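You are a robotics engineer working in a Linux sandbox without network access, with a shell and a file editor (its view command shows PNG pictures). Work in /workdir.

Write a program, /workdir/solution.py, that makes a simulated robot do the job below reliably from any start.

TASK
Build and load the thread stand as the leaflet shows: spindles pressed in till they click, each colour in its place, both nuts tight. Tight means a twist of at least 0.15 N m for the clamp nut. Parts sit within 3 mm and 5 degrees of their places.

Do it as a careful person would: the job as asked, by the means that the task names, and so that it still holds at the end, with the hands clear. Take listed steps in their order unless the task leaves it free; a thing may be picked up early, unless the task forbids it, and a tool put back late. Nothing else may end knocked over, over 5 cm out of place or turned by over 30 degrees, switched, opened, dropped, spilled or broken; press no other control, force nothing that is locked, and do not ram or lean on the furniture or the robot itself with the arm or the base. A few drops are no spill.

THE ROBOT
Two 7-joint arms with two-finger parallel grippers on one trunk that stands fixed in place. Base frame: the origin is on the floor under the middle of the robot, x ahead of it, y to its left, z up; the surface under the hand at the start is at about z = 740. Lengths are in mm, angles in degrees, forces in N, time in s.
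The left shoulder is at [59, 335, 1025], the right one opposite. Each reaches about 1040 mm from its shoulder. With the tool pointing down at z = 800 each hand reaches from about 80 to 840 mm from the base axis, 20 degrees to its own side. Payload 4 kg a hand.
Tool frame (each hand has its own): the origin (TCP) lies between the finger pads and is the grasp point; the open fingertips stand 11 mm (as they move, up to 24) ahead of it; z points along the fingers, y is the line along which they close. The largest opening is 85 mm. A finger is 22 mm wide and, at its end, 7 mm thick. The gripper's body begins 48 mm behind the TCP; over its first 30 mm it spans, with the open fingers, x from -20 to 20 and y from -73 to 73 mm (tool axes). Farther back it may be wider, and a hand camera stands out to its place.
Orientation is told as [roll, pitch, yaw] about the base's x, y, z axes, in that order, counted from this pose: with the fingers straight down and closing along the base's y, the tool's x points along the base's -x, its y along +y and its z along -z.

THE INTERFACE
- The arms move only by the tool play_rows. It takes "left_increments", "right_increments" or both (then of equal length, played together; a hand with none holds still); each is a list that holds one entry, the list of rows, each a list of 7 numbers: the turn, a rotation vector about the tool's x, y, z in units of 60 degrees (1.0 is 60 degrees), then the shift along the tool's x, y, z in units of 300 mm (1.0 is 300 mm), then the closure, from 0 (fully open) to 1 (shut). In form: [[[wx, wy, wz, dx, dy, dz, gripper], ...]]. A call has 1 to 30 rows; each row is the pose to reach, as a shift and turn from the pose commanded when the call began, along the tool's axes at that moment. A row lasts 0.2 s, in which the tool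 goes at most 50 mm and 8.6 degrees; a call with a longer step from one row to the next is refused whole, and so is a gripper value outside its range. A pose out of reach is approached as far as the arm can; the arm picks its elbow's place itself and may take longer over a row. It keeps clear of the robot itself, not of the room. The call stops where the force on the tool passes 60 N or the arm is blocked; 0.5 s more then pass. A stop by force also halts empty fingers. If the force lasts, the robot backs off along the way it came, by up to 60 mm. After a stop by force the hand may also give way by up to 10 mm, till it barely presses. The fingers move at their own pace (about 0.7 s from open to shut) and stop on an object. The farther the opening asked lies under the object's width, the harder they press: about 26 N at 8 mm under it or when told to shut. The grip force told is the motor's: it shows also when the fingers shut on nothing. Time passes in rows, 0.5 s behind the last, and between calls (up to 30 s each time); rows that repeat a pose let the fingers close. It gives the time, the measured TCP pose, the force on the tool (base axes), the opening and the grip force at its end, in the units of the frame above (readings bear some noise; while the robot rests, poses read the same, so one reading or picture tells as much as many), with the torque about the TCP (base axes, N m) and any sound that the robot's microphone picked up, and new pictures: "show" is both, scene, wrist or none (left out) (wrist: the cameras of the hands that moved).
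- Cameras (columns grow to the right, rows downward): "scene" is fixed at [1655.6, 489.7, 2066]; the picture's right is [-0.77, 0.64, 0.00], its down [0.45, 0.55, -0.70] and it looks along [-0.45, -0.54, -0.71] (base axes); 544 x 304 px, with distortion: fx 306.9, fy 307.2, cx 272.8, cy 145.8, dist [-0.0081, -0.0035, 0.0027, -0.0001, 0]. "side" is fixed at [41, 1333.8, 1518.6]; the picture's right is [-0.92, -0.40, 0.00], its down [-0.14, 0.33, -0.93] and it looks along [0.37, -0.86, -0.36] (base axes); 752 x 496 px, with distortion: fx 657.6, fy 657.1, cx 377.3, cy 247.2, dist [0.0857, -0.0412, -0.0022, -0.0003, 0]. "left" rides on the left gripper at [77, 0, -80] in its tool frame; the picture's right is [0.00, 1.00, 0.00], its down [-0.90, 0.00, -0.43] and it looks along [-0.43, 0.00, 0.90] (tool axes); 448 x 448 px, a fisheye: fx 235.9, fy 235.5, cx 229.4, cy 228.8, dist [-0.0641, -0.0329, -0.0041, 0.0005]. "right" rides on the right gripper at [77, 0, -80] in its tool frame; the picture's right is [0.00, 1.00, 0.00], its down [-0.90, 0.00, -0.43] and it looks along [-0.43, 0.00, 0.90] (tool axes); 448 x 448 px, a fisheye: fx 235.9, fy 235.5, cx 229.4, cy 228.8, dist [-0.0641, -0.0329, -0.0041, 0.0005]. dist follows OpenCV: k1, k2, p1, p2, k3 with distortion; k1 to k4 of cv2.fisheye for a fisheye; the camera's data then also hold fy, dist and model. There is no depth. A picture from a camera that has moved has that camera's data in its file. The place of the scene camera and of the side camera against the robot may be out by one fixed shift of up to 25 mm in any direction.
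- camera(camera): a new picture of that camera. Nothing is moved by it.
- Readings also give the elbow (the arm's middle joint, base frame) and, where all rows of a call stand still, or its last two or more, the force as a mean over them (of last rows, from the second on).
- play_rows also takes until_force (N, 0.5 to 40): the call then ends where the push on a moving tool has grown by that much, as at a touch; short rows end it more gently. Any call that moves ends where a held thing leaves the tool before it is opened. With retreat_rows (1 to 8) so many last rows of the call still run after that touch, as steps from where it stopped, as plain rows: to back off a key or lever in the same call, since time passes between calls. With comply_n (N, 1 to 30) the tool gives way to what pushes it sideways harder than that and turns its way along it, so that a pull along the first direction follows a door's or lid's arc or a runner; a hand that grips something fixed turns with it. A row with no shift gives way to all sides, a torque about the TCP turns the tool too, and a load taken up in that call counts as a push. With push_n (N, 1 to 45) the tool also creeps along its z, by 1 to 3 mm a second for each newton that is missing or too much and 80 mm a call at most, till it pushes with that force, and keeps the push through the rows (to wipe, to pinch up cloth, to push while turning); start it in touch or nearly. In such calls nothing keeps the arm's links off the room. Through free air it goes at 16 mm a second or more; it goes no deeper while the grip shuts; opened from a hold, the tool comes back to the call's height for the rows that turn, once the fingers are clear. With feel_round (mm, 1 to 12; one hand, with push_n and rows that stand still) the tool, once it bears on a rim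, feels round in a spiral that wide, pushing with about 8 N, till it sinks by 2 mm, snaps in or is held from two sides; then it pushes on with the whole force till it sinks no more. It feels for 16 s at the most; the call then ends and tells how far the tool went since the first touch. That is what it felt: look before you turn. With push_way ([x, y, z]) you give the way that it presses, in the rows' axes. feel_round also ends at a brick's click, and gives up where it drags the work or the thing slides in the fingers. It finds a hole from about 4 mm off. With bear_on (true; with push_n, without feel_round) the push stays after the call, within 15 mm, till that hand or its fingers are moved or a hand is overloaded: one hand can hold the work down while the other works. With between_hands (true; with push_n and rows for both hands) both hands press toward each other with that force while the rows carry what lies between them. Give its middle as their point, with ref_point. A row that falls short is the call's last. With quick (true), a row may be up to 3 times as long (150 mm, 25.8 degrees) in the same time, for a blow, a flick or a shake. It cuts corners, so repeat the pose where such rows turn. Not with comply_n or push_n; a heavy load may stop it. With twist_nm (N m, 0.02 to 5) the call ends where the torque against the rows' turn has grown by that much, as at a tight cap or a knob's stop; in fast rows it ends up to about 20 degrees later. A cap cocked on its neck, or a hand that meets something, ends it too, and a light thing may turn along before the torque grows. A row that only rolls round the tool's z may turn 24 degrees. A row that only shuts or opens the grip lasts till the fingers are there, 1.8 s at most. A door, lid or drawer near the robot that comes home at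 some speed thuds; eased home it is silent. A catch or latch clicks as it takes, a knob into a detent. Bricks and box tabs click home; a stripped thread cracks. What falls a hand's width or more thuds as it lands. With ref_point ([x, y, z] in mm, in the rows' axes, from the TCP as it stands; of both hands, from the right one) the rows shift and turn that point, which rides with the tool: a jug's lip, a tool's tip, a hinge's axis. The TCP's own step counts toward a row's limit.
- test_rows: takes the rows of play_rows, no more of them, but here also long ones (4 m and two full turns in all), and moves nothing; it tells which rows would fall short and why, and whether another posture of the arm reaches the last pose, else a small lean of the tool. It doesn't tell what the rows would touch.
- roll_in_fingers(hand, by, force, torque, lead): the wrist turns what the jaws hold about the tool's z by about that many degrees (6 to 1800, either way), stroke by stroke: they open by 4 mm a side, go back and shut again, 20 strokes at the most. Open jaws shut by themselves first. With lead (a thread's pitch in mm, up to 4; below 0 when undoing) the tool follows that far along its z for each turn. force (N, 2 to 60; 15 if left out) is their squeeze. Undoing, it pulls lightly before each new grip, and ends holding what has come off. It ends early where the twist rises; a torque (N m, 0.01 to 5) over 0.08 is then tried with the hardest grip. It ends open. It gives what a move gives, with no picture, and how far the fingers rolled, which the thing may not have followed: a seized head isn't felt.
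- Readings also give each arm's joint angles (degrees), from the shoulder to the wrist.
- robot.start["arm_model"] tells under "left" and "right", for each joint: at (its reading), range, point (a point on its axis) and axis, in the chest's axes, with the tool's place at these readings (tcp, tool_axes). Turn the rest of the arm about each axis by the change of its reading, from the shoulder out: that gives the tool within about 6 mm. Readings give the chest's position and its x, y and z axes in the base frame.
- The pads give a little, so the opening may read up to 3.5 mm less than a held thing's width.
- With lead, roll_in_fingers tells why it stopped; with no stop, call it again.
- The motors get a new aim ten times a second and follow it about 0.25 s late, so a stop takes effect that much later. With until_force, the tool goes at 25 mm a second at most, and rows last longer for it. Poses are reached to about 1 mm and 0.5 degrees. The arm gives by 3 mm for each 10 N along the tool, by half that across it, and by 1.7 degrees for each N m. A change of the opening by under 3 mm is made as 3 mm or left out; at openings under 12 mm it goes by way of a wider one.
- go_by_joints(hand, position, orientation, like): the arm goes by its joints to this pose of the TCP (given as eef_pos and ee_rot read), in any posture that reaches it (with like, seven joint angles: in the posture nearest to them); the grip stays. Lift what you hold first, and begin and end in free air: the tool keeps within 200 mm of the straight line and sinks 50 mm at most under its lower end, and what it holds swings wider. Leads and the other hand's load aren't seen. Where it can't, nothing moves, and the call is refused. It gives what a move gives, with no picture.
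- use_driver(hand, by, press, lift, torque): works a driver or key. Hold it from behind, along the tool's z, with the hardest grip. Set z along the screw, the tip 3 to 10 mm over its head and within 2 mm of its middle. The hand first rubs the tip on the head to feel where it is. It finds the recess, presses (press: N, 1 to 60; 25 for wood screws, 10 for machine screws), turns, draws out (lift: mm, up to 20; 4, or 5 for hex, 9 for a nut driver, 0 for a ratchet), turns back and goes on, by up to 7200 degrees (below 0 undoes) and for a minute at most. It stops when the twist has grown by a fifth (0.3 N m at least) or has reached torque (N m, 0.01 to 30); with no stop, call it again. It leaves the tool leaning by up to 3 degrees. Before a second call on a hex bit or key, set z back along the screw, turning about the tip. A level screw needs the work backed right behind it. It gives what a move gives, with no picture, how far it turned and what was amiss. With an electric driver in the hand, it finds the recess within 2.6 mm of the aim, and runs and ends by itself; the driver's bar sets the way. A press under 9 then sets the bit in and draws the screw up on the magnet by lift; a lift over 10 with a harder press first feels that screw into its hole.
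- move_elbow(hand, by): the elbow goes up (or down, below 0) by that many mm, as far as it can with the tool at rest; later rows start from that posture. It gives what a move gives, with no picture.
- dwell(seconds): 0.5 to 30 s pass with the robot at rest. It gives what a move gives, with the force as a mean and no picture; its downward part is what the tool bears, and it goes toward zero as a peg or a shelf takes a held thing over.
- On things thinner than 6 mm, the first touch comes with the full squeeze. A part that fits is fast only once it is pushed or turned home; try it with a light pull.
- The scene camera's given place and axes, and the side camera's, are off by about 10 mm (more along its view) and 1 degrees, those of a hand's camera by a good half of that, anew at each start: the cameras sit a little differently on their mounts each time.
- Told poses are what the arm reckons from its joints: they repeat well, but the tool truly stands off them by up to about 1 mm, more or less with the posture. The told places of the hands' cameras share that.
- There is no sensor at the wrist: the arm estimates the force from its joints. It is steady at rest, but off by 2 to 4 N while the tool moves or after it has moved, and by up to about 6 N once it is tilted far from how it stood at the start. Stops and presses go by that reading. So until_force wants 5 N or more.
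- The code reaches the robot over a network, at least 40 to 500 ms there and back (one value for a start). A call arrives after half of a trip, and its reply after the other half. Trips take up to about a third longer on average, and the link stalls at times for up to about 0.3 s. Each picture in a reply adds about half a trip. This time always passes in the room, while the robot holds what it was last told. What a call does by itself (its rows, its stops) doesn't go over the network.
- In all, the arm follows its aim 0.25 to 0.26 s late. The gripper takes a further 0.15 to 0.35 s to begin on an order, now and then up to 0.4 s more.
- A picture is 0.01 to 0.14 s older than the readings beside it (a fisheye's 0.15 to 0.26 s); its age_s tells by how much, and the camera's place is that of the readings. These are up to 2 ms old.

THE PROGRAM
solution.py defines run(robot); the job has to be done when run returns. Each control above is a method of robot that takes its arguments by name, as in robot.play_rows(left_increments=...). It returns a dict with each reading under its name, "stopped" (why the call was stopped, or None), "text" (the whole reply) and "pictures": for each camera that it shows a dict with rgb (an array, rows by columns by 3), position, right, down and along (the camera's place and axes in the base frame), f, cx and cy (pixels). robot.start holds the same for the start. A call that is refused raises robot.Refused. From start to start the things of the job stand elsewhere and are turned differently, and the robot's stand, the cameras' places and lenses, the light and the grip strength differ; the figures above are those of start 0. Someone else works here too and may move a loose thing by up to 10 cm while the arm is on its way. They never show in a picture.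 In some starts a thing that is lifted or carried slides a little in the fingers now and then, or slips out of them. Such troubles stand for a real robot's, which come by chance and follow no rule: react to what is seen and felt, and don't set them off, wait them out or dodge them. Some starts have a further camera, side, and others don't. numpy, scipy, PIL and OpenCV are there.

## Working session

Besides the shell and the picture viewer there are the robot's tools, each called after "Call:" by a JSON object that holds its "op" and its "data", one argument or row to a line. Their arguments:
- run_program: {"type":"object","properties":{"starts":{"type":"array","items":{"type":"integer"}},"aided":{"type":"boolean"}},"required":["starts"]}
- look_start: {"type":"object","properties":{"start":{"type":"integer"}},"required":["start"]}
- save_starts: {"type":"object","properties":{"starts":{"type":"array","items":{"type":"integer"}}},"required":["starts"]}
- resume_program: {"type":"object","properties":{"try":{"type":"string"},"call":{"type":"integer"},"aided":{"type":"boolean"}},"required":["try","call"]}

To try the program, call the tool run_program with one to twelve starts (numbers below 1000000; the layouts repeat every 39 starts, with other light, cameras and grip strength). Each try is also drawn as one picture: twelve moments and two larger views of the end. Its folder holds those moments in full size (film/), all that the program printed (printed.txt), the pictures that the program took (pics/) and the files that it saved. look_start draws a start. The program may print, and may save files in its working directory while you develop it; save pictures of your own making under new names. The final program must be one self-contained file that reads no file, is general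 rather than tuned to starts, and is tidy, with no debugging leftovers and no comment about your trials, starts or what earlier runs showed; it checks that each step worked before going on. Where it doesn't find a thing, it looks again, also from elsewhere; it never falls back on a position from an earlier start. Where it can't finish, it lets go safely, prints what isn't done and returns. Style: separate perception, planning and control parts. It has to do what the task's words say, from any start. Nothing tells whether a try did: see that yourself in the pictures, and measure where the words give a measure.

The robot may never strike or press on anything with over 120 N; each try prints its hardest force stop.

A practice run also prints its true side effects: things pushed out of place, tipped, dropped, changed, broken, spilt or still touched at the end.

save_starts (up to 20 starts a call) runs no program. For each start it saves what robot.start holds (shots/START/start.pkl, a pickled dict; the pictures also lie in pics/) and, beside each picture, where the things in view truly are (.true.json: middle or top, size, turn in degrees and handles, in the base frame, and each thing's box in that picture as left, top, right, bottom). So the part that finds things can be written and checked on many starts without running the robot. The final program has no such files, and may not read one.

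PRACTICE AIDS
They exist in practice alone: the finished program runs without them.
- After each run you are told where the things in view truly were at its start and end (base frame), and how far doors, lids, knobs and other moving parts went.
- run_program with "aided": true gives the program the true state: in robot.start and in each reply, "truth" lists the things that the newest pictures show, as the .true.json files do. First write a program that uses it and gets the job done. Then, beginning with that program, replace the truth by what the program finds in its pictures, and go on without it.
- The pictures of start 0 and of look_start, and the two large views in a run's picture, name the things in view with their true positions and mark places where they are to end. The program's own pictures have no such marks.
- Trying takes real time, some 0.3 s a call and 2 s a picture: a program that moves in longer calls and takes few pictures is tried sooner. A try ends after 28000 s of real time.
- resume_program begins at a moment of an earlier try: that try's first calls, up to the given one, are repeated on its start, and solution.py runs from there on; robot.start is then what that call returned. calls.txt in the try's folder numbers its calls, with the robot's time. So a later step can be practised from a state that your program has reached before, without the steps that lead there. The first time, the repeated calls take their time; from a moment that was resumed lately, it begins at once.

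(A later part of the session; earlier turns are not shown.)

Call:
{"op": "run_program", "data": {
  "starts": [0,2,3,5,6,9,12,13,17,20,21,31],
  "aided": true
}}

```text
start 0: the program ran to its end; ended at 1321 s after 427 calls; force stops 0; side effects: none; picture: runs/014_start0/film.png
truly, at the start (base frame, mm): red mini cone middle [403.0, 362.0, 786.0], turned -179.0 degrees; yellow mini cone middle [591.0, 358.0, 786.0], turned 175.0 degrees; blue mini cone middle [491.0, 198.0, 786.0], turned 175.0 degrees; green mini cone middle [473.0, 259.0, 786.0], turned 80.0 degrees; white mini cone middle [333.0, 278.0, 786.0], turned -94.0 degrees; purple mini cone middle [492.0, 126.0, 786.0], turned -38.0 degrees; square post middle [570.0, -295.0, 836.0], turned -90.0 degrees; square post middle [570.0, -375.0, 836.0], turned -90.0 degrees; thread guide bar middle [352.0, -65.0, 766.0], turned -90.0 degrees; spare bobbin middle [308.0, 127.0, 758.0], turned 171.0 degrees; cone spindle middle [649.0, -348.0, 764.0], turned 177.0 degrees; cone spindle middle [345.0, -250.0, 764.0], turned -154.0 degrees; cone spindle middle [599.0, -458.0, 764.0], turned 101.0 degrees; cone spindle middle [624.0, -197.0, 764.0], turned -68.0 degrees; cone spindle middle [375.0, -459.0, 764.0], turned 28.0 degrees; cone spindle middle [296.0, -393.0, 758.0], turned 98.0 degrees
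truly, at the end (base frame, mm): red mini cone middle [546.0, 6.0, 808.0], turned -149.0 degrees; yellow mini cone middle [546.0, -65.0, 808.0], turned -145.0 degrees; blue mini cone middle [546.0, -137.0, 808.0], turned 15.0 degrees; green mini cone middle [465.0, 7.0, 808.0], turned 150.0 degrees; white mini cone middle [466.0, -65.0, 808.0], turned 165.0 degrees; purple mini cone middle [465.0, -138.0, 808.0], turned 21.0 degrees; square post middle [505.0, 63.0, 840.0], turned -91.0 degrees; square post middle [505.0, -193.0, 840.0], turned -92.0 degrees; thread guide bar middle [506.0, -64.0, 910.0], turned -90.0 degrees; spare bobbin middle [447.0, -193.0, 770.0], turned 17.0 degrees; cone spindle middle [465.0, 7.0, 789.0], turned -8.0 degrees; cone spindle middle [545.0, -65.0, 789.0], turned 110.0 degrees; cone spindle middle [545.0, -137.0, 789.0], turned 64.0 degrees; cone spindle middle [465.0, -65.0, 789.0], turned 71.0 degrees; cone spindle middle [545.0, 7.0, 789.0], turned 142.0 degrees; cone spindle middle [465.0, -137.0, 789.0], turned -148.0 degrees
206 Setback with spindle 3: it is not where it was seen
327 Setback with spindle 5: the fingers did not get hold of it
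388 Setback with spindle 5: it is not where it was seen
476 Setback with spindle 6: it is not where it was seen
569 Setback with the red cone: the fingers did not get hold of it

start 2: the program ran to its end; ended at 24 s after 12 calls; force stops 0; side effects: none; picture: runs/014_start2/film.png
truly, at the start (base frame, mm): red mini cone middle [695.0, 303.0, 786.0], turned -4.0 degrees; yellow mini cone middle [538.0, 299.0, 786.0], turned -157.0 degrees; blue mini cone middle [675.0, 214.0, 786.0], turned 116.0 degrees; green mini cone middle [567.0, 218.0, 786.0], turned -154.0 degrees; white mini cone middle [670.0, 421.0, 759.0], turned -20.0 degrees; purple mini cone middle [477.0, 231.0, 786.0], turned -177.0 degrees; square post middle [670.0, -295.0, 836.0], turned -90.0 degrees; square post middle [670.0, -375.0, 836.0], turned -90.0 degrees; thread guide bar middle [452.0, -65.0, 766.0], turned -90.0 degrees; spare bobbin middle [683.0, 139.0, 758.0], turned -123.0 degrees; cone spindle middle [447.0, -406.0, 764.0], turned -176.0 degrees; cone spindle middle [671.0, -246.0, 764.0], turned -19.0 degrees; cone spindle middle [566.0, -492.0, 764.0], turned -96.0 degrees; cone spindle middle [503.0, -461.0, 764.0], turned 127.0 degrees; cone spindle middle [480.0, -269.0, 764.0], turned -100.0 degrees; cone spindle middle [762.0, -385.0, 764.0], turned -174.0 degrees
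truly, at the end (base frame, mm): red mini cone middle [695.0, 303.0, 786.0], turned -4.0 degrees; yellow mini cone middle [538.0, 299.0, 786.0], turned -157.0 degrees; blue mini cone middle [675.0, 214.0, 786.0], turned 116.0 degrees; green mini cone middle [567.0, 218.0, 786.0], turned -154.0 degrees; white mini cone middle [670.0, 421.0, 759.0], turned -20.0 degrees; purple mini cone middle [477.0, 231.0, 786.0], turned -177.0 degrees; square post middle [670.0, -295.0, 836.0], turned -90.0 degrees; square post middle [670.0, -375.0, 836.0], turned -90.0 degrees; thread guide bar middle [452.0, -65.0, 766.0], turned -90.0 degrees; spare bobbin middle [683.0, 139.0, 758.0], turned -123.0 degrees; cone spindle middle [447.0, -406.0, 764.0], turned -176.0 degrees; cone spindle middle [671.0, -246.0, 764.0], turned -19.0 degrees; cone spindle middle [566.0, -492.0, 764.0], turned -96.0 degrees; cone spindle middle [503.0, -461.0, 764.0], turned 127.0 degrees; cone spindle middle [480.0, -269.0, 764.0], turned -100.0 degrees; cone spindle middle [762.0, -385.0, 764.0], turned -174.0 degrees
20 Stopped: the base is not to be seen. Not done: spindle 1, spindle 2, spindle 3, spindle 4, spindle 5, spindle 6, the bobbin, the red cone, the yellow

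start 3: the program ran to its end; ended at 1314 s after 602 calls; force stops 0; side effects: none; picture: runs/014_start3/film.png
truly, at the start (base frame, mm): red mini cone middle [397.0, 197.0, 786.0], turned 28.0 degrees; yellow mini cone middle [573.0, 133.0, 786.0], turned -131.0 degrees; blue mini cone middle [310.0, 309.0, 786.0], turned -59.0 degrees; green mini cone middle [560.0, 219.0, 786.0], turned 89.0 degrees; white mini cone middle [468.0, 128.0, 786.0], turned 50.0 degrees; purple mini cone middle [551.0, 332.0, 786.0], turned 163.0 degrees; square post middle [570.0, -295.0, 836.0], turned -90.0 degrees; square post middle [570.0, -375.0, 836.0], turned -90.0 degrees; thread guide bar middle [352.0, -65.0, 766.0], turned -90.0 degrees; spare bobbin middle [480.0, 360.0, 758.0], turned 124.0 degrees; cone spindle middle [388.0, -275.0, 770.0], turned 146.0 degrees; cone spindle middle [467.0, -428.0, 771.0], turned 127.0 degrees; cone spindle middle [571.0, -438.0, 764.0], turned 161.0 degrees; cone spindle middle [640.0, -136.0, 764.0], turned 80.0 degrees; cone spindle middle [286.0, -387.0, 759.0], turned -146.0 degrees; cone spindle middle [398.0, -443.0, 764.0], turned -95.0 degrees
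truly, at the end (base frame, mm): red mini cone middle [544.0, 7.0, 808.0], turned 58.0 degrees; yellow mini cone middle [545.0, -65.0, 808.0], turned 175.0 degrees; blue mini cone middle [545.0, -136.0, 808.0], turned 130.0 degrees; green mini cone middle [464.0, 7.0, 808.0], turned -73.0 degrees; white mini cone middle [465.0, -65.0, 808.0], turned -1.0 degrees; purple mini cone middle [464.0, -137.0, 808.0], turned -57.0 degrees; square post middle [510.0, 109.0, 783.0], turned -167.0 degrees; square post middle [637.0, -366.0, 774.0], turned -89.0 degrees; thread guide bar middle [352.0, -65.0, 766.0], turned -90.0 degrees; spare bobbin middle [447.0, -193.0, 770.0], turned 5.0 degrees; cone spindle middle [544.0, 8.0, 789.0], turned -107.0 degrees; cone spindle middle [545.0, -136.0, 789.0], turned -13.0 degrees; cone spindle middle [464.0, 7.0, 789.0], turned -108.0 degrees; cone spindle middle [464.0, -65.0, 789.0], turned -26.0 degrees; cone spindle middle [465.0, -137.0, 789.0], turned -176.0 degrees; cone spindle middle [544.0, -64.0, 789.0], turned -122.0 degrees
207 Setback with spindle 3: the fingers did not get hold of it
369 Setback with spindle 5: the fingers did not get hold of it
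464 Setback with spindle 6: it is not where it was seen
784 Setback with the left post: it has slipped out of the fingers
799 Setback with the left post: there is no way to grip it as it was seen
844 Setback with the left post: it does not go home
879 Setback with the left post: it is not where it was seen
1013 Setback with the left post: it lies otherwise than it seemed
1069 Setback with the left post: it does not go home
1134 Setback with the left post: it does not go home
1190 Setback with the left post: it does not go home
1245 Setback with the left post: it does not go home
1295 Setback with the left post: it does not go home
1295 Stopped: the left post could not be fitted. Not done: the left post, the right post, the guide bar, the left nut, the right nut.

start 5: the program ran to its end; ended at 1011 s after 438 calls; force stops 0; side effects: none; picture: runs/014_start5/film.png
truly, at the start (base frame, mm): red mini cone middle [564.0, 113.0, 786.0], turned -35.0 degrees; yellow mini cone middle [382.0, 79.0, 786.0], turned -160.0 degrees; blue mini cone middle [348.0, 165.0, 786.0], turned 58.0 degrees; green mini cone middle [480.0, 157.0, 786.0], turned -13.0 degrees; white mini cone middle [400.0, 365.0, 759.0], turned -168.0 degrees; purple mini cone middle [586.0, 252.0, 786.0], turned 39.0 degrees; square post middle [570.0, -345.0, 836.0], turned -90.0 degrees; square post middle [570.0, -425.0, 836.0], turned -90.0 degrees; thread guide bar middle [352.0, -115.0, 766.0], turned -90.0 degrees; spare bobbin middle [537.0, 324.0, 751.0], turned 137.0 degrees; cone spindle middle [393.0, -324.0, 770.0], turned 25.0 degrees; cone spindle middle [280.0, -307.0, 758.0], turned -99.0 degrees; cone spindle middle [310.0, -391.0, 764.0], turned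 -24.0 degrees; cone spindle middle [444.0, -522.0, 764.0], turned 15.0 degrees; cone spindle middle [611.0, -390.0, 764.0], turned -24.0 degrees; cone spindle middle [649.0, -291.0, 764.0], turned -111.0 degrees
truly, at the end (base frame, mm): red mini cone middle [545.0, -43.0, 808.0], turned -5.0 degrees; yellow mini cone middle [545.0, -115.0, 808.0], turned 110.0 degrees; blue mini cone middle [546.0, -187.0, 808.0], turned 172.0 degrees; green mini cone middle [466.0, -43.0, 808.0], turned -33.0 degrees; white mini cone middle [465.0, -115.0, 808.0], turned 47.0 degrees; purple mini cone middle [466.0, -187.0, 808.0], turned 19.0 degrees; square post middle [505.0, 13.0, 840.0], turned 180.0 degrees; square post middle [588.0, -276.0, 759.0], turned 44.0 degrees; thread guide bar middle [352.0, -115.0, 766.0], turned -90.0 degrees; spare bobbin middle [447.0, -242.0, 770.0], turned -55.0 degrees; cone spindle middle [545.0, -115.0, 789.0], turned -168.0 degrees; cone spindle middle [465.0, -115.0, 789.0], turned 61.0 degrees; cone spindle middle [545.0, -187.0, 789.0], turned 66.0 degrees; cone spindle middle [545.0, -43.0, 789.0], turned -158.0 degrees; cone spindle middle [465.0, -187.0, 789.0], turned -49.0 degrees; cone spindle middle [465.0, -43.0, 789.0], turned -20.0 degrees
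465 Setback with the bobbin: it lies otherwise than it seemed
575 Setback with the blue cone: the left hand did not get there: stopped in row 9 (left hand): the held thing left the tool; the commanded pose is now the
674 Setback with the blue cone: it does not go home
893 Setback with the right post: the right hand did not get there: stopped in row 12 (right hand): the held thing left the tool; the commanded pose is now
911 Setback with the right post: there is no way to grip it as it was seen
922 Setback with the right post: there is no way to grip it as it was seen
933 Setback with the right post: there is no way to grip it as it was seen
944 Setback with the right post: there is no way to grip it as it was seen
957 Setback with the right post: there is no way to grip it as it was seen
969 Setback with the right post: there is no way to grip it as it was seen
982 Setback with the right post: there is no way to grip it as it was seen
994 Setback with the right post: there is no way to grip it as it was seen
1006 Setback with the right post: there is no way to grip it as it was seen
1006 Stopped: the right post could not be fitted. Not done: the right post, the guide bar, the left nut, the right nut.

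start 6: the program ran to its end; ended at 1449 s after 463 calls; force stops 0; side effects: none; picture: runs/014_start6/film.png
truly, at the start (base frame, mm): red mini cone middle [476.0, 468.0, 759.0], turned 4.0 degrees; yellow mini cone middle [428.0, 235.0, 786.0], turned 54.0 degrees; blue mini cone middle [556.0, 254.0, 786.0], turned 178.0 degrees; green mini cone middle [306.0, 304.0, 786.0], turned 144.0 degrees; white mini cone middle [569.0, 405.0, 786.0], turned 40.0 degrees; purple mini cone middle [365.0, 474.0, 759.0], turned 12.0 degrees; square post middle [570.0, -245.0, 836.0], turned -90.0 degrees; square post middle [570.0, -325.0, 836.0], turned -90.0 degrees; thread guide bar middle [352.0, -15.0, 766.0], turned -90.0 degrees; spare bobbin middle [378.0, 174.0, 758.0], turned -65.0 degrees; cone spindle middle [351.0, -367.0, 764.0], turned 99.0 degrees; cone spindle middle [413.0, -374.0, 770.0], turned 103.0 degrees; cone spindle middle [473.0, -426.0, 764.0], turned 61.0 degrees; cone spindle middle [350.0, -217.0, 764.0], turned 68.0 degrees; cone spindle middle [639.0, -95.0, 764.0], turned 29.0 degrees; cone spindle middle [595.0, -395.0, 764.0], turned -161.0 degrees
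truly, at the end (base frame, mm): red mini cone middle [545.0, 57.0, 808.0], turned 176.0 degrees; yellow mini cone middle [546.0, -14.0, 808.0], turned 95.0 degrees; blue mini cone middle [546.0, -86.0, 808.0], turned -172.0 degrees; green mini cone middle [465.0, 58.0, 808.0], turned 114.0 degrees; white mini cone middle [465.0, -15.0, 808.0], turned -30.0 degrees; purple mini cone middle [465.0, -86.0, 808.0], turned -123.0 degrees; square post middle [505.0, 113.0, 840.0], turned 179.0 degrees; square post middle [505.0, -143.0, 840.0], turned -2.0 degrees; thread guide bar middle [505.0, -14.0, 910.0], turned -89.0 degrees; spare bobbin middle [447.0, -142.0, 770.0], turned -75.0 degrees; cone spindle middle [465.0, 57.0, 789.0], turned -130.0 degrees; cone spindle middle [545.0, -87.0, 789.0], turned 51.0 degrees; cone spindle middle [545.0, -15.0, 789.0], turned 68.0 degrees; cone spindle middle [465.0, -15.0, 789.0], turned 48.0 degrees; cone spindle middle [545.0, 57.0, 789.0], turned 48.0 degrees; cone spindle middle [465.0, -87.0, 789.0], turned 71.0 degrees
141 Setback with spindle 2: the fingers did not get hold of it
209 Setback with spindle 3: the fingers did not get hold of it
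351 Setback with spindle 5: the fingers did not get hold of it
462 Setback with spindle 6: the fingers did not get hold of it
892 Setback with the guide bar: it does not go home
1178 Setback with the right nut: it is not where it was seen

start 9: the program ran to its end; ended at 1326 s after 474 calls; force stops 0; side effects: none; picture: runs/014_start9/film.png
truly, at the start (base frame, mm): red mini cone middle [444.0, 455.0, 786.0], turned 26.0 degrees; yellow mini cone middle [377.0, 343.0, 786.0], turned -26.0 degrees; blue mini cone middle [636.0, 243.0, 786.0], turned -94.0 degrees; green mini cone middle [515.0, 456.0, 786.0], turned -168.0 degrees; white mini cone middle [377.0, 271.0, 786.0], turned 147.0 degrees; purple mini cone middle [577.0, 312.0, 786.0], turned -128.0 degrees; square post middle [620.0, -195.0, 836.0], turned -90.0 degrees; square post middle [620.0, -275.0, 836.0], turned -90.0 degrees; thread guide bar middle [402.0, 35.0, 766.0], turned -90.0 degrees; spare bobbin middle [528.0, 247.0, 758.0], turned 79.0 degrees; cone spindle middle [646.0, -137.0, 764.0], turned -178.0 degrees; cone spindle middle [698.0, -197.0, 764.0], turned -123.0 degrees; cone spindle middle [661.0, -352.0, 764.0], turned 136.0 degrees; cone spindle middle [671.0, -58.0, 764.0], turned -68.0 degrees; cone spindle middle [464.0, -329.0, 771.0], turned 150.0 degrees; cone spindle middle [393.0, -286.0, 764.0], turned -95.0 degrees
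truly, at the end (base frame, mm): red mini cone middle [596.0, 106.0, 808.0], turned -135.0 degrees; yellow mini cone middle [596.0, 35.0, 808.0], turned 154.0 degrees; blue mini cone middle [595.0, -37.0, 808.0], turned -13.0 degrees; green mini cone middle [515.0, 108.0, 808.0], turned 9.0 degrees; white mini cone middle [516.0, 35.0, 808.0], turned 5.0 degrees; purple mini cone middle [516.0, -37.0, 808.0], turned -35.0 degrees; square post middle [555.0, 163.0, 840.0], turned 179.0 degrees; square post middle [555.0, -93.0, 840.0], turned -2.0 degrees; thread guide bar middle [555.0, 36.0, 910.0], turned 90.0 degrees; spare bobbin middle [498.0, -93.0, 770.0], turned 169.0 degrees; cone spindle middle [595.0, 107.0, 789.0], turned 140.0 degrees; cone spindle middle [515.0, -37.0, 789.0], turned 85.0 degrees; cone spindle middle [515.0, 107.0, 789.0], turned 81.0 degrees; cone spindle middle [595.0, 35.0, 789.0], turned 110.0 degrees; cone spindle middle [595.0, -37.0, 789.0], turned 101.0 degrees; cone spindle middle [515.0, 35.0, 789.0], turned -152.0 degrees
324 Setback with spindle 5: the fingers did not get hold of it
400 Setback with spindle 6: the fingers did not get hold of it
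625 Setback with the green cone: it does not go home
632 Setback with the green cone: it has slipped out of the fingers
1112 Setback with the right nut: it is not where it was seen

start 12: the program ran to its end; ended at 1525 s after 473 calls; force stops 0; side effects: none; picture: runs/014_start12/film.png
truly, at the start (base frame, mm): red mini cone middle [428.0, 270.0, 786.0], turned -17.0 degrees; yellow mini cone middle [639.0, -110.0, 786.0], turned -61.0 degrees; blue mini cone middle [549.0, 168.0, 786.0], turned -13.0 degrees; green mini cone middle [402.0, 195.0, 786.0], turned 47.0 degrees; white mini cone middle [322.0, 230.0, 786.0], turned 37.0 degrees; purple mini cone middle [355.0, 318.0, 786.0], turned 54.0 degrees; square post middle [570.0, -245.0, 836.0], turned -90.0 degrees; square post middle [570.0, -325.0, 836.0], turned -90.0 degrees; thread guide bar middle [352.0, -15.0, 766.0], turned -90.0 degrees; spare bobbin middle [397.0, 428.0, 750.0], turned -179.0 degrees; cone spindle middle [663.0, -329.0, 764.0], turned 106.0 degrees; cone spindle middle [351.0, -317.0, 764.0], turned -121.0 degrees; cone spindle middle [488.0, -378.0, 771.0], turned 176.0 degrees; cone spindle middle [279.0, -272.0, 759.0], turned -40.0 degrees; cone spindle middle [458.0, -431.0, 764.0], turned -103.0 degrees; cone spindle middle [595.0, -398.0, 764.0], turned 84.0 degrees
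truly, at the end (base frame, mm): red mini cone middle [545.0, 57.0, 808.0], turned 107.0 degrees; yellow mini cone middle [546.0, -14.0, 808.0], turned -7.0 degrees; blue mini cone middle [544.0, -87.0, 808.0], turned -36.0 degrees; green mini cone middle [465.0, 58.0, 808.0], turned -83.0 degrees; white mini cone middle [464.0, -15.0, 808.0], turned -90.0 degrees; purple mini cone middle [466.0, -87.0, 808.0], turned -113.0 degrees; square post middle [505.0, 113.0, 840.0], turned 89.0 degrees; square post middle [505.0, -143.0, 840.0], turned -92.0 degrees; thread guide bar middle [505.0, -15.0, 910.0], turned -89.0 degrees; spare bobbin middle [447.0, -143.0, 770.0], turned -90.0 degrees; cone spindle middle [465.0, -15.0, 789.0], turned -100.0 degrees; cone spindle middle [545.0, -15.0, 789.0], turned 14.0 degrees; cone spindle middle [545.0, -87.0, 789.0], turned 78.0 degrees; cone spindle middle [465.0, -87.0, 789.0], turned 82.0 degrees; cone spindle middle [465.0, 57.0, 789.0], turned 128.0 degrees; cone spindle middle [545.0, 57.0, 789.0], turned 80.0 degrees
191 Setback with spindle 2: the fingers did not get hold of it
297 Setback with spindle 3: the fingers did not get hold of it
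409 Setback with spindle 4: the fingers did not get hold of it
511 Setback with spindle 5: the fingers did not get hold of it

start 13: the program ran to its end; ended at 431 s after 189 calls; force stops 0; side effects: none; picture: runs/014_start13/film.png
truly, at the start (base frame, mm): red mini cone middle [471.0, 358.0, 786.0], turned -13.0 degrees; yellow mini cone middle [490.0, 283.0, 786.0], turned 18.0 degrees; blue mini cone middle [620.0, 365.0, 786.0], turned 38.0 degrees; green mini cone middle [433.0, 432.0, 786.0], turned -125.0 degrees; white mini cone middle [432.0, 510.0, 786.0], turned 121.0 degrees; purple mini cone middle [360.0, 394.0, 786.0], turned -134.0 degrees; square post middle [620.0, -145.0, 836.0], turned -90.0 degrees; square post middle [620.0, -225.0, 836.0], turned -90.0 degrees; thread guide bar middle [402.0, 85.0, 766.0], turned -90.0 degrees; spare bobbin middle [511.0, 525.0, 751.0], turned 134.0 degrees; cone spindle middle [698.0, -116.0, 764.0], turned -149.0 degrees; cone spindle middle [676.0, -259.0, 764.0], turned 147.0 degrees; cone spindle middle [447.0, -195.0, 771.0], turned 34.0 degrees; cone spindle middle [572.0, -151.0, 771.0], turned -132.0 degrees; cone spindle middle [686.0, 31.0, 764.0], turned -161.0 degrees; cone spindle middle [365.0, -187.0, 764.0], turned -132.0 degrees
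truly, at the end (base frame, mm): red mini cone middle [452.0, 259.0, 786.0], turned -15.0 degrees; yellow mini cone middle [468.0, 183.0, 786.0], turned 16.0 degrees; blue mini cone middle [601.0, 261.0, 786.0], turned 36.0 degrees; green mini cone middle [416.0, 334.0, 786.0], turned -127.0 degrees; white mini cone middle [418.0, 412.0, 786.0], turned 119.0 degrees; purple mini cone middle [342.0, 299.0, 786.0], turned -136.0 degrees; square post middle [584.0, -248.0, 836.0], turned -92.0 degrees; square post middle [580.0, -328.0, 836.0], turned -92.0 degrees; thread guide bar middle [374.0, -11.0, 766.0], turned -92.0 degrees; cone spindle middle [686.0, -52.0, 777.0], turned 151.0 degrees; cone spindle middle [629.0, -358.0, 764.0], turned 148.0 degrees; cone spindle middle [496.0, -176.0, 764.0], turned 39.0 degrees; cone spindle middle [643.0, -156.0, 764.0], turned -135.0 degrees; cone spindle middle [643.0, -73.0, 764.0], turned -160.0 degrees; cone spindle middle [332.0, -276.0, 764.0], turned -136.0 degrees; clamp nut middle [430.0, -409.0, 758.0], turned 160.0 degrees
134 Setback with spindle 1: it does not go home
152 Setback with spindle 1: it is not where it was seen
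197 Setback with spindle 1: it does not go home
215 Setback with spindle 1: it is not where it was seen
241 Setback with spindle 1: it is not where it was seen
277 Setback with spindle 1: the right hand did not get there: stopped in row 12 (right hand): the held thing left the tool; the commanded pose is now the 
304 Setback with spindle 1: it is not where it was seen
374 Setback with spindle 1: the fingers did not get hold of it
412 Setback with spindle 1: it does not go home
412 Stopped: spindle 1 could not be fitted. Not done: spindle 1, spindle 2, spindle 3, spindle 4, spindle 5, spindle 6, the bobbin, the red cone, the yell

start 17: the program ran to its end; ended at 775 s after 363 calls; force stops 0; side effects: none; picture: runs/014_start17/film.png
truly, at the start (base frame, mm): red mini cone middle [544.0, 235.0, 786.0], turned 127.0 degrees; yellow mini cone middle [570.0, 135.0, 786.0], turned -90.0 degrees; blue mini cone middle [401.0, 124.0, 786.0], turned 99.0 degrees; green mini cone middle [557.0, 361.0, 786.0], turned -151.0 degrees; white mini cone middle [640.0, 285.0, 786.0], turned 106.0 degrees; purple mini cone middle [424.0, 210.0, 786.0], turned 93.0 degrees; square post middle [620.0, -295.0, 836.0], turned -90.0 degrees; square post middle [620.0, -375.0, 836.0], turned -90.0 degrees; thread guide bar middle [402.0, -65.0, 766.0], turned -90.0 degrees; spare bobbin middle [324.0, 219.0, 750.0], turned -96.0 degrees; cone spindle middle [688.0, -112.0, 764.0], turned 102.0 degrees; cone spindle middle [343.0, -323.0, 759.0], turned 96.0 degrees; cone spindle middle [682.0, -271.0, 764.0], turned -46.0 degrees; cone spindle middle [564.0, -274.0, 772.0], turned -117.0 degrees; cone spindle middle [678.0, -379.0, 764.0], turned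 15.0 degrees; cone spindle middle [400.0, -439.0, 764.0], turned -64.0 degrees
truly, at the end (base frame, mm): red mini cone middle [544.0, 235.0, 786.0], turned 127.0 degrees; yellow mini cone middle [570.0, 135.0, 786.0], turned -90.0 degrees; blue mini cone middle [401.0, 124.0, 786.0], turned 99.0 degrees; green mini cone middle [557.0, 361.0, 786.0], turned -151.0 degrees; white mini cone middle [640.0, 285.0, 786.0], turned 106.0 degrees; purple mini cone middle [424.0, 210.0, 786.0], turned 93.0 degrees; square post middle [620.0, -295.0, 836.0], turned -90.0 degrees; square post middle [620.0, -375.0, 836.0], turned -90.0 degrees; thread guide bar middle [402.0, -65.0, 766.0], turned -90.0 degrees; spare bobbin middle [324.0, 219.0, 750.0], turned -96.0 degrees; cone spindle middle [515.0, 7.0, 789.0], turned -171.0 degrees; cone spindle middle [595.0, 7.0, 789.0], turned 49.0 degrees; cone spindle middle [515.0, -65.0, 789.0], turned 67.0 degrees; cone spindle middle [515.0, -137.0, 789.0], turned -149.0 degrees; cone spindle middle [595.0, -65.0, 789.0], turned 72.0 degrees; cone spindle middle [595.0, -137.0, 789.0], turned 44.0 degrees
155 Setback with spindle 2: it does not go home
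208 Setback with spindle 2: it does not go home
363 Setback with spindle 4: the fingers did not get hold of it
487 Setback with spindle 6: it is not where it was seen
530 Setback with the bobbin: it is not where it was seen
562 Setback with the bobbin: the fingers did not get hold of it
581 Setback with the bobbin: it is not where it was seen
609 Setback with the bobbin: the fingers did not get hold of it
651 Setback with the bobbin: the fingers did not get hold of it
682 Setback with the bobbin: it is not where it was seen
698 Setback with the bobbin: it is not where it was seen
720 Setback with the bobbin: it is not where it was seen
741 Setback with the bobbin: it is not where it was seen
771 Setback with the bobbin: the fingers did not get hold of it
771 Stopped: the bobbin could not be fitted. Not done: the bobbin, the red cone, the yellow cone, the blue cone, the green cone, the white cone, the purpl

start 20: the program ran to its end; ended at 1344 s after 408 calls; force stops 0; side effects: none; picture: runs/014_start20/film.png
truly, at the start (base frame, mm): red mini cone middle [463.0, 444.0, 786.0], turned 25.0 degrees; yellow mini cone middle [641.0, 223.0, 786.0], turned 157.0 degrees; blue mini cone middle [377.0, 357.0, 786.0], turned 23.0 degrees; green mini cone middle [572.0, 521.0, 759.0], turned 5.0 degrees; white mini cone middle [641.0, 378.0, 786.0], turned -116.0 degrees; purple mini cone middle [568.0, 292.0, 786.0], turned 37.0 degrees; square post middle [620.0, -195.0, 836.0], turned -90.0 degrees; square post middle [620.0, -275.0, 836.0], turned -90.0 degrees; thread guide bar middle [402.0, 35.0, 766.0], turned -90.0 degrees; spare bobbin middle [389.0, 237.0, 758.0], turned -134.0 degrees; cone spindle middle [475.0, -165.0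, 784.0], turned -90.0 degrees; cone spindle middle [418.0, -291.0, 764.0], turned -119.0 degrees; cone spindle middle [587.0, -150.0, 764.0], turned 5.0 degrees; cone spindle middle [567.0, -297.0, 771.0], turned -133.0 degrees; cone spindle middle [678.0, -208.0, 764.0], turned 4.0 degrees; cone spindle middle [692.0, -328.0, 764.0], turned 31.0 degrees
truly, at the end (base frame, mm): red mini cone middle [596.0, 107.0, 808.0], turned 175.0 degrees; yellow mini cone middle [596.0, 35.0, 808.0], turned -33.0 degrees; blue mini cone middle [595.0, -38.0, 808.0], turned 133.0 degrees; green mini cone middle [516.0, 107.0, 808.0], turned -124.0 degrees; white mini cone middle [516.0, 36.0, 808.0], turned -76.0 degrees; purple mini cone middle [516.0, -38.0, 808.0], turned 157.0 degrees; square post middle [555.0, 163.0, 841.0], turned -91.0 degrees; square post middle [555.0, -92.0, 841.0], turned -90.0 degrees; thread guide bar middle [556.0, 36.0, 910.0], turned 90.0 degrees; spare bobbin middle [498.0, -92.0, 770.0], turned 174.0 degrees; cone spindle middle [595.0, 107.0, 789.0], turned -128.0 degrees; cone spindle middle [595.0, -37.0, 789.0], turned -143.0 degrees; cone spindle middle [515.0, 35.0, 789.0], turned 24.0 degrees; cone spindle middle [595.0, 35.0, 789.0], turned 72.0 degrees; cone spindle middle [515.0, -37.0, 789.0], turned -173.0 degrees; cone spindle middle [515.0, 107.0, 789.0], turned 39.0 degrees
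373 Setback with spindle 6: the fingers did not get hold of it
1024 Setback with the right nut: it is not where it was seen
1034 Setback with the right nut: the left arm finds no way there
1034 Setback with the right nut: the left arm finds no way there
1034 Setback with the right nut: the left arm finds no way there
1034 Setback with the right nut: the left arm finds no way there
1034 Setback with the right nut: the left arm finds no way there
1086 Setback with the right nut: it is not where it was seen

start 21: the program did not end by itself; ended at 189 s after 73 calls; force stops 3, the hardest at 68 N; side effects: ts post1 is still touched; picture: runs/014_start21/film.png
truly, at the start (base frame, mm): red mini cone middle [591.0, 358.0, 786.0], turned -96.0 degrees; yellow mini cone middle [451.0, 321.0, 786.0], turned -160.0 degrees; blue mini cone middle [672.0, 402.0, 786.0], turned 81.0 degrees; green mini cone middle [631.0, 197.0, 786.0], turned 95.0 degrees; white mini cone middle [518.0, 411.0, 786.0], turned -83.0 degrees; purple mini cone middle [696.0, 237.0, 786.0], turned 103.0 degrees; square post middle [670.0, -245.0, 836.0], turned -90.0 degrees; square post middle [670.0, -325.0, 836.0], turned -90.0 degrees; thread guide bar middle [452.0, -15.0, 766.0], turned -90.0 degrees; spare bobbin middle [543.0, 246.0, 758.0], turned 173.0 degrees; cone spindle middle [630.0, -407.0, 764.0], turned 160.0 degrees; cone spindle middle [713.0, -411.0, 764.0], turned 113.0 degrees; cone spindle middle [744.0, -237.0, 764.0], turned -71.0 degrees; cone spindle middle [760.0, -328.0, 764.0], turned 137.0 degrees; cone spindle middle [383.0, -264.0, 765.0], turned 73.0 degrees; cone spindle middle [712.0, -136.0, 764.0], turned -13.0 degrees
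truly, at the end (base frame, mm): red mini cone middle [593.0, 315.0, 786.0], turned -97.0 degrees; yellow mini cone middle [452.0, 280.0, 786.0], turned -161.0 degrees; blue mini cone middle [674.0, 357.0, 786.0], turned 80.0 degrees; green mini cone middle [631.0, 154.0, 786.0], turned 94.0 degrees; white mini cone middle [513.0, 414.0, 759.0], turned 166.0 degrees; purple mini cone middle [696.0, 192.0, 786.0], turned 102.0 degrees; square post middle [663.0, -290.0, 836.0], turned -91.0 degrees; square post middle [667.0, -367.0, 837.0], turned -91.0 degrees; thread guide bar middle [449.0, -56.0, 766.0], turned -91.0 degrees; spare bobbin middle [543.0, 204.0, 758.0], turned 172.0 degrees; cone spindle middle [622.0, -451.0, 764.0], turned 159.0 degrees; cone spindle middle [703.0, -454.0, 764.0], turned 113.0 degrees; cone spindle middle [730.0, -270.0, 764.0], turned -101.0 degrees; cone spindle middle [755.0, -376.0, 764.0], turned 136.0 degrees; cone spindle middle [643.0, 13.0, 789.0], turned 79.0 degrees; cone spindle middle [707.0, -182.0, 764.0], turned -14.0 degrees
140 Setback with spindle 2: the right hand did not get there: stopped in row 16 (right hand): the force on the tool passed its limit at 64 N (the readings
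150 Setback with spindle 2: it is not where it was seen
168 Setback with spindle 2: the right hand did not get there: stopped in row 16 (right hand): the force on the tool passed its limit at 66 N (the readings
172 Setback with spindle 2: the right hand did not get there: stopped in row 4 (right hand): the force on the tool passed its limit at 68 N (the readings 
181 Setback with spindle 2: the right hand did not get there: stopped in row 26 (right hand): the arm was blocked (hand on something outside); the command
188 Setback with spindle 2: the right hand did not get there: stopped in row 25 (right hand): the arm was blocked (hand on something outside); the command

start 31: the program ran to its end; ended at 32 s after 13 calls; force stops 0; side effects: none; picture: runs/014_start31/film.png
truly, at the start (base frame, mm): red mini cone middle [684.0, 121.0, 786.0], turned 170.0 degrees; yellow mini cone middle [480.0, 204.0, 786.0], turned -23.0 degrees; blue mini cone middle [484.0, 428.0, 759.0], turned 160.0 degrees; green mini cone middle [447.0, 271.0, 786.0], turned -179.0 degrees; white mini cone middle [588.0, 317.0, 786.0], turned -30.0 degrees; purple mini cone middle [557.0, 204.0, 786.0], turned -22.0 degrees; square post middle [670.0, -295.0, 836.0], turned -90.0 degrees; square post middle [670.0, -375.0, 836.0], turned -90.0 degrees; thread guide bar middle [452.0, -65.0, 766.0], turned -90.0 degrees; spare bobbin middle [649.0, 192.0, 758.0], turned -25.0 degrees; cone spindle middle [727.0, -274.0, 764.0], turned 35.0 degrees; cone spindle middle [732.0, -152.0, 764.0], turned 5.0 degrees; cone spindle middle [460.0, -309.0, 764.0], turned 53.0 degrees; cone spindle middle [480.0, -467.0, 764.0], turned -96.0 degrees; cone spindle middle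 [768.0, -344.0, 764.0], turned 125.0 degrees; cone spindle middle [708.0, -434.0, 764.0], turned -171.0 degrees
truly, at the end (base frame, mm): red mini cone middle [684.0, 121.0, 786.0], turned 170.0 degrees; yellow mini cone middle [480.0, 204.0, 786.0], turned -23.0 degrees; blue mini cone middle [484.0, 428.0, 759.0], turned 160.0 degrees; green mini cone middle [447.0, 271.0, 786.0], turned -179.0 degrees; white mini cone middle [588.0, 317.0, 786.0], turned -30.0 degrees; purple mini cone middle [557.0, 204.0, 786.0], turned -22.0 degrees; square post middle [670.0, -295.0, 836.0], turned -90.0 degrees; square post middle [670.0, -375.0, 836.0], turned -90.0 degrees; thread guide bar middle [452.0, -65.0, 766.0], turned -90.0 degrees; spare bobbin middle [649.0, 192.0, 758.0], turned -25.0 degrees; cone spindle middle [727.0, -274.0, 764.0], turned 35.0 degrees; cone spindle middle [732.0, -152.0, 764.0], turned 5.0 degrees; cone spindle middle [460.0, -309.0, 764.0], turned 53.0 degrees; cone spindle middle [480.0, -467.0, 764.0], turned -96.0 degrees; cone spindle middle [768.0, -344.0, 764.0], turned 125.0 degrees; cone spindle middle [708.0, -434.0, 764.0], turned -171.0 degrees
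26 Stopped: the base is not to be seen. Not done: spindle 1, spindle 2, spindle 3, spindle 4, spindle 5, spindle 6, the bobbin, the red cone, the yellow
```

```bash
cd /workdir; for s in 0 3 5 6 9 12 13 17 20 21; do tail -1 runs/014_start$s/log.txt; done; grep -v '  >' runs/014_start13/log.txt | cut -c1-230 | head -50
```

```text
1321.0 END real 3589
1314.0 END real 3445
1010.8 END real 2376
1449.2 END real 3731
1326.0 END real 3501
1524.6 END real 3814
 431.1 END real 1121
 774.7 END real 1631
1343.7 END real 3512
 188.4 !! Setback with spindle 2: the right hand did not get there: stopped in row 25 (right hand): the arm was blocked (hand on something outside); the commanded pose is now the measured one
  13.5 base False
  16.3 base False
  19.9 base [545.5,86.4,770.2]
  51.2 fixtures [('base', '[0.0,0.0,0.0]', '-0.1', '0.0'), ('mat', '[52.4,1.0,-30.2]', '-1.1', '0.3'), ('rack', '[-144.6,-479.1,-18.2]', '-89.9', '0.08'), ('post holder', '[380.0,-413.0,-18.3]', '1.0', '0.23'), ('leaflet', '[239.2
  66.5 calibrate left ('[555.4,85.1,769.3]', '-0.09', '[-0.5,0.7,-3.5,-0.5,0.5,0.0]')
  84.7 calibrate right ('[554.4,85.5,770.0]', '0.04', '[3.0,1.5,9.8,-0.2,0.4,0.1]')
  84.7 fixtures [('base', '[0.0,0.0,0.0]', '-0.0', '0.0'), ('mat', '[47.8,0.4,-29.6]', '-0.0', '0.67'), ('rack', '[-49.6,-265.3,-17.0]', '0.0', '0.88'), ('post holder', '[382.7,-168.3,-17.6]', '3.0', '0.15'), ('leaflet', '[228.8,2
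  84.7 search [565.0,85.0,770.0] (260, 590) 20 views 11s
  84.7   found guide bar [401.0,85.0,767.0] 0.61 true-seen [0.8,0.1,-0.9] tilt 0/0
  84.7   found red cone [472.0,359.0,786.0] 0.69 true-seen [-0.7,-0.8,0.1] tilt 0/0
  84.7   found yellow cone [491.0,284.0,786.0] 0.79 true-seen [-0.6,-0.5,0.0] tilt 0/0
  84.7   found blue cone [620.0,366.0,786.0] 0.68 true-seen [0.1,-1.1,0.0] tilt 0/0
  84.7   found green cone [434.0,433.0,786.0] 0.66 true-seen [-0.6,-0.5,0.1] tilt 0/0
  84.7   found purple cone [361.0,394.0,786.0] 0.77 true-seen [-0.6,-0.4,0.1] tilt 0/0
  84.7   found white cone [432.0,511.0,786.0] 0.91 true-seen [-0.4,-0.7,0.1] tilt 0/0
  84.7   found spindle [685.0,31.0,764.0] 0.95 true-seen [0.8,-0.1,-0.4] tilt 106/106
  84.7   found spindle [364.0,-187.0,764.0] 0.95 true-seen [1.0,0.3,-0.5] tilt 106/106
  84.7   found spindle [675.0,-258.0,765.0] 0.91 true-seen [0.8,-0.8,-0.6] tilt 106/106
  84.7   found spindle [446.0,-195.0,770.0] 0.88 true-seen [0.7,-0.1,0.6] tilt 82/81
  84.7   found spindle [697.0,-115.0,765.0] 0.79 true-seen [0.6,-0.8,-0.5] tilt 106/106
  84.7   found spindle [571.0,-151.0,770.0] 0.52 true-seen [0.5,-0.5,1.4] tilt 83/83
  84.7   found nut [471.0,-310.0,758.0] 0.96 true-seen [0.9,0.1,-0.2] tilt 0/0
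  84.7   found nut [380.0,-281.0,758.0] 0.95 true-seen [91.9,-28.6,-0.2] tilt 0/0
  84.7   found bobbin [511.0,526.0,750.0] 0.70 true-seen [0.1,-0.7,0.6] tilt 39/34
  84.7 PLAN spindle 1 right direct cost 5.0 from [446.0,-195.0,770.0] tilt 81 tool 11 70 hold [20.0,0.0,38.3] w 12.9 26.9 26.9 2.1s real 153
 103.5 recheck True view 23 0.90 moved [-0.2,0.1,0.6] true-seen [0.9,-0.2,-0.0] tilt 82/81
 118.0 hold view 24 change [0.0,0.0,0.0] 0.0 true-seen [-0.6,-0.1,-0.7] tilt 1/1
 120.5 height 9.5
 134.3 height 8.1
 134.3 !! Setback with spindle 1: it does not go home
 142.3 hold view 25 change [0.0,0.0,0.0] 0.0 true-seen [1.3,-3.7,-1.4] tilt 79/82
 144.0 height 7.3
 148.4 PLAN spindle 1 right direct cost 5.8 from [446.0,-195.0,771.0] tilt 81 tool 11 70 hold [18.9,0.0,41.2] w 12.9 26.9 26.9 1.9s real 327
 151.8 recheck False view 27 0.90 moved [0.0,0.0,0.0] true-seen [-8.1,-2.2,-0.0] tilt 83/81
 151.8 !! Setback with spindle 1: it is not where it was seen
 161.1 search [446.0,-195.0,752.0] (190, 190) 3 views 2s
 161.1   found spindle [438.0,-197.0,771.0] 0.78 true-seen [0.1,0.2,-0.2] tilt 83/82
 161.1 PLAN spindle 1 right direct cost 5.2 from [438.0,-197.0,771.0] tilt 82 tool 12 70 hold [18.9,0.0,41.2] w 12.9 26.9 26.9 2.1s real 351
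 167.4 recheck True view 31 0.90 moved [-0.2,-0.1,-0.2] true-seen [0.3,0.3,0.1] tilt 83/83
 182.5 hold view 32 change [0.0,0.0,0.0] 0.0 true-seen [0.0,-0.9,-0.4] tilt 0/0
 185.5 height 16.7
 197.4 height 17.9
 197.4 !! Setback with spindle 1: it does not go home
 205.1 hold view 33 change [0.0,0.0,0.0] 0.0 true-seen [0.0,-0.0,0.5] tilt 81/79
 206.6 height 10.4
 213.9 PLAN spindle 1 right direct cost 5.5 from [438.0,-197.0,771.0] tilt 83 tool 13 70 hold [20.0,0.0,38.3] w 12.9 26.9 26.9 125.8s real 654
 215.4 recheck False view 35 0.90 moved [0.0,0.0,0.0] true-seen [21.3,10.3,-6.9] tilt 106/83
 215.4 !! Setback with spindle 1: it is not where it was seen
 225.4 search [438.0,-197.0,752.0] (190, 190) 3 views 1s
 225.4   found spindle [631.0,-91.0,764.0] 0.97 true-seen [1.1,-0.8,-0.5] tilt 106/106
```

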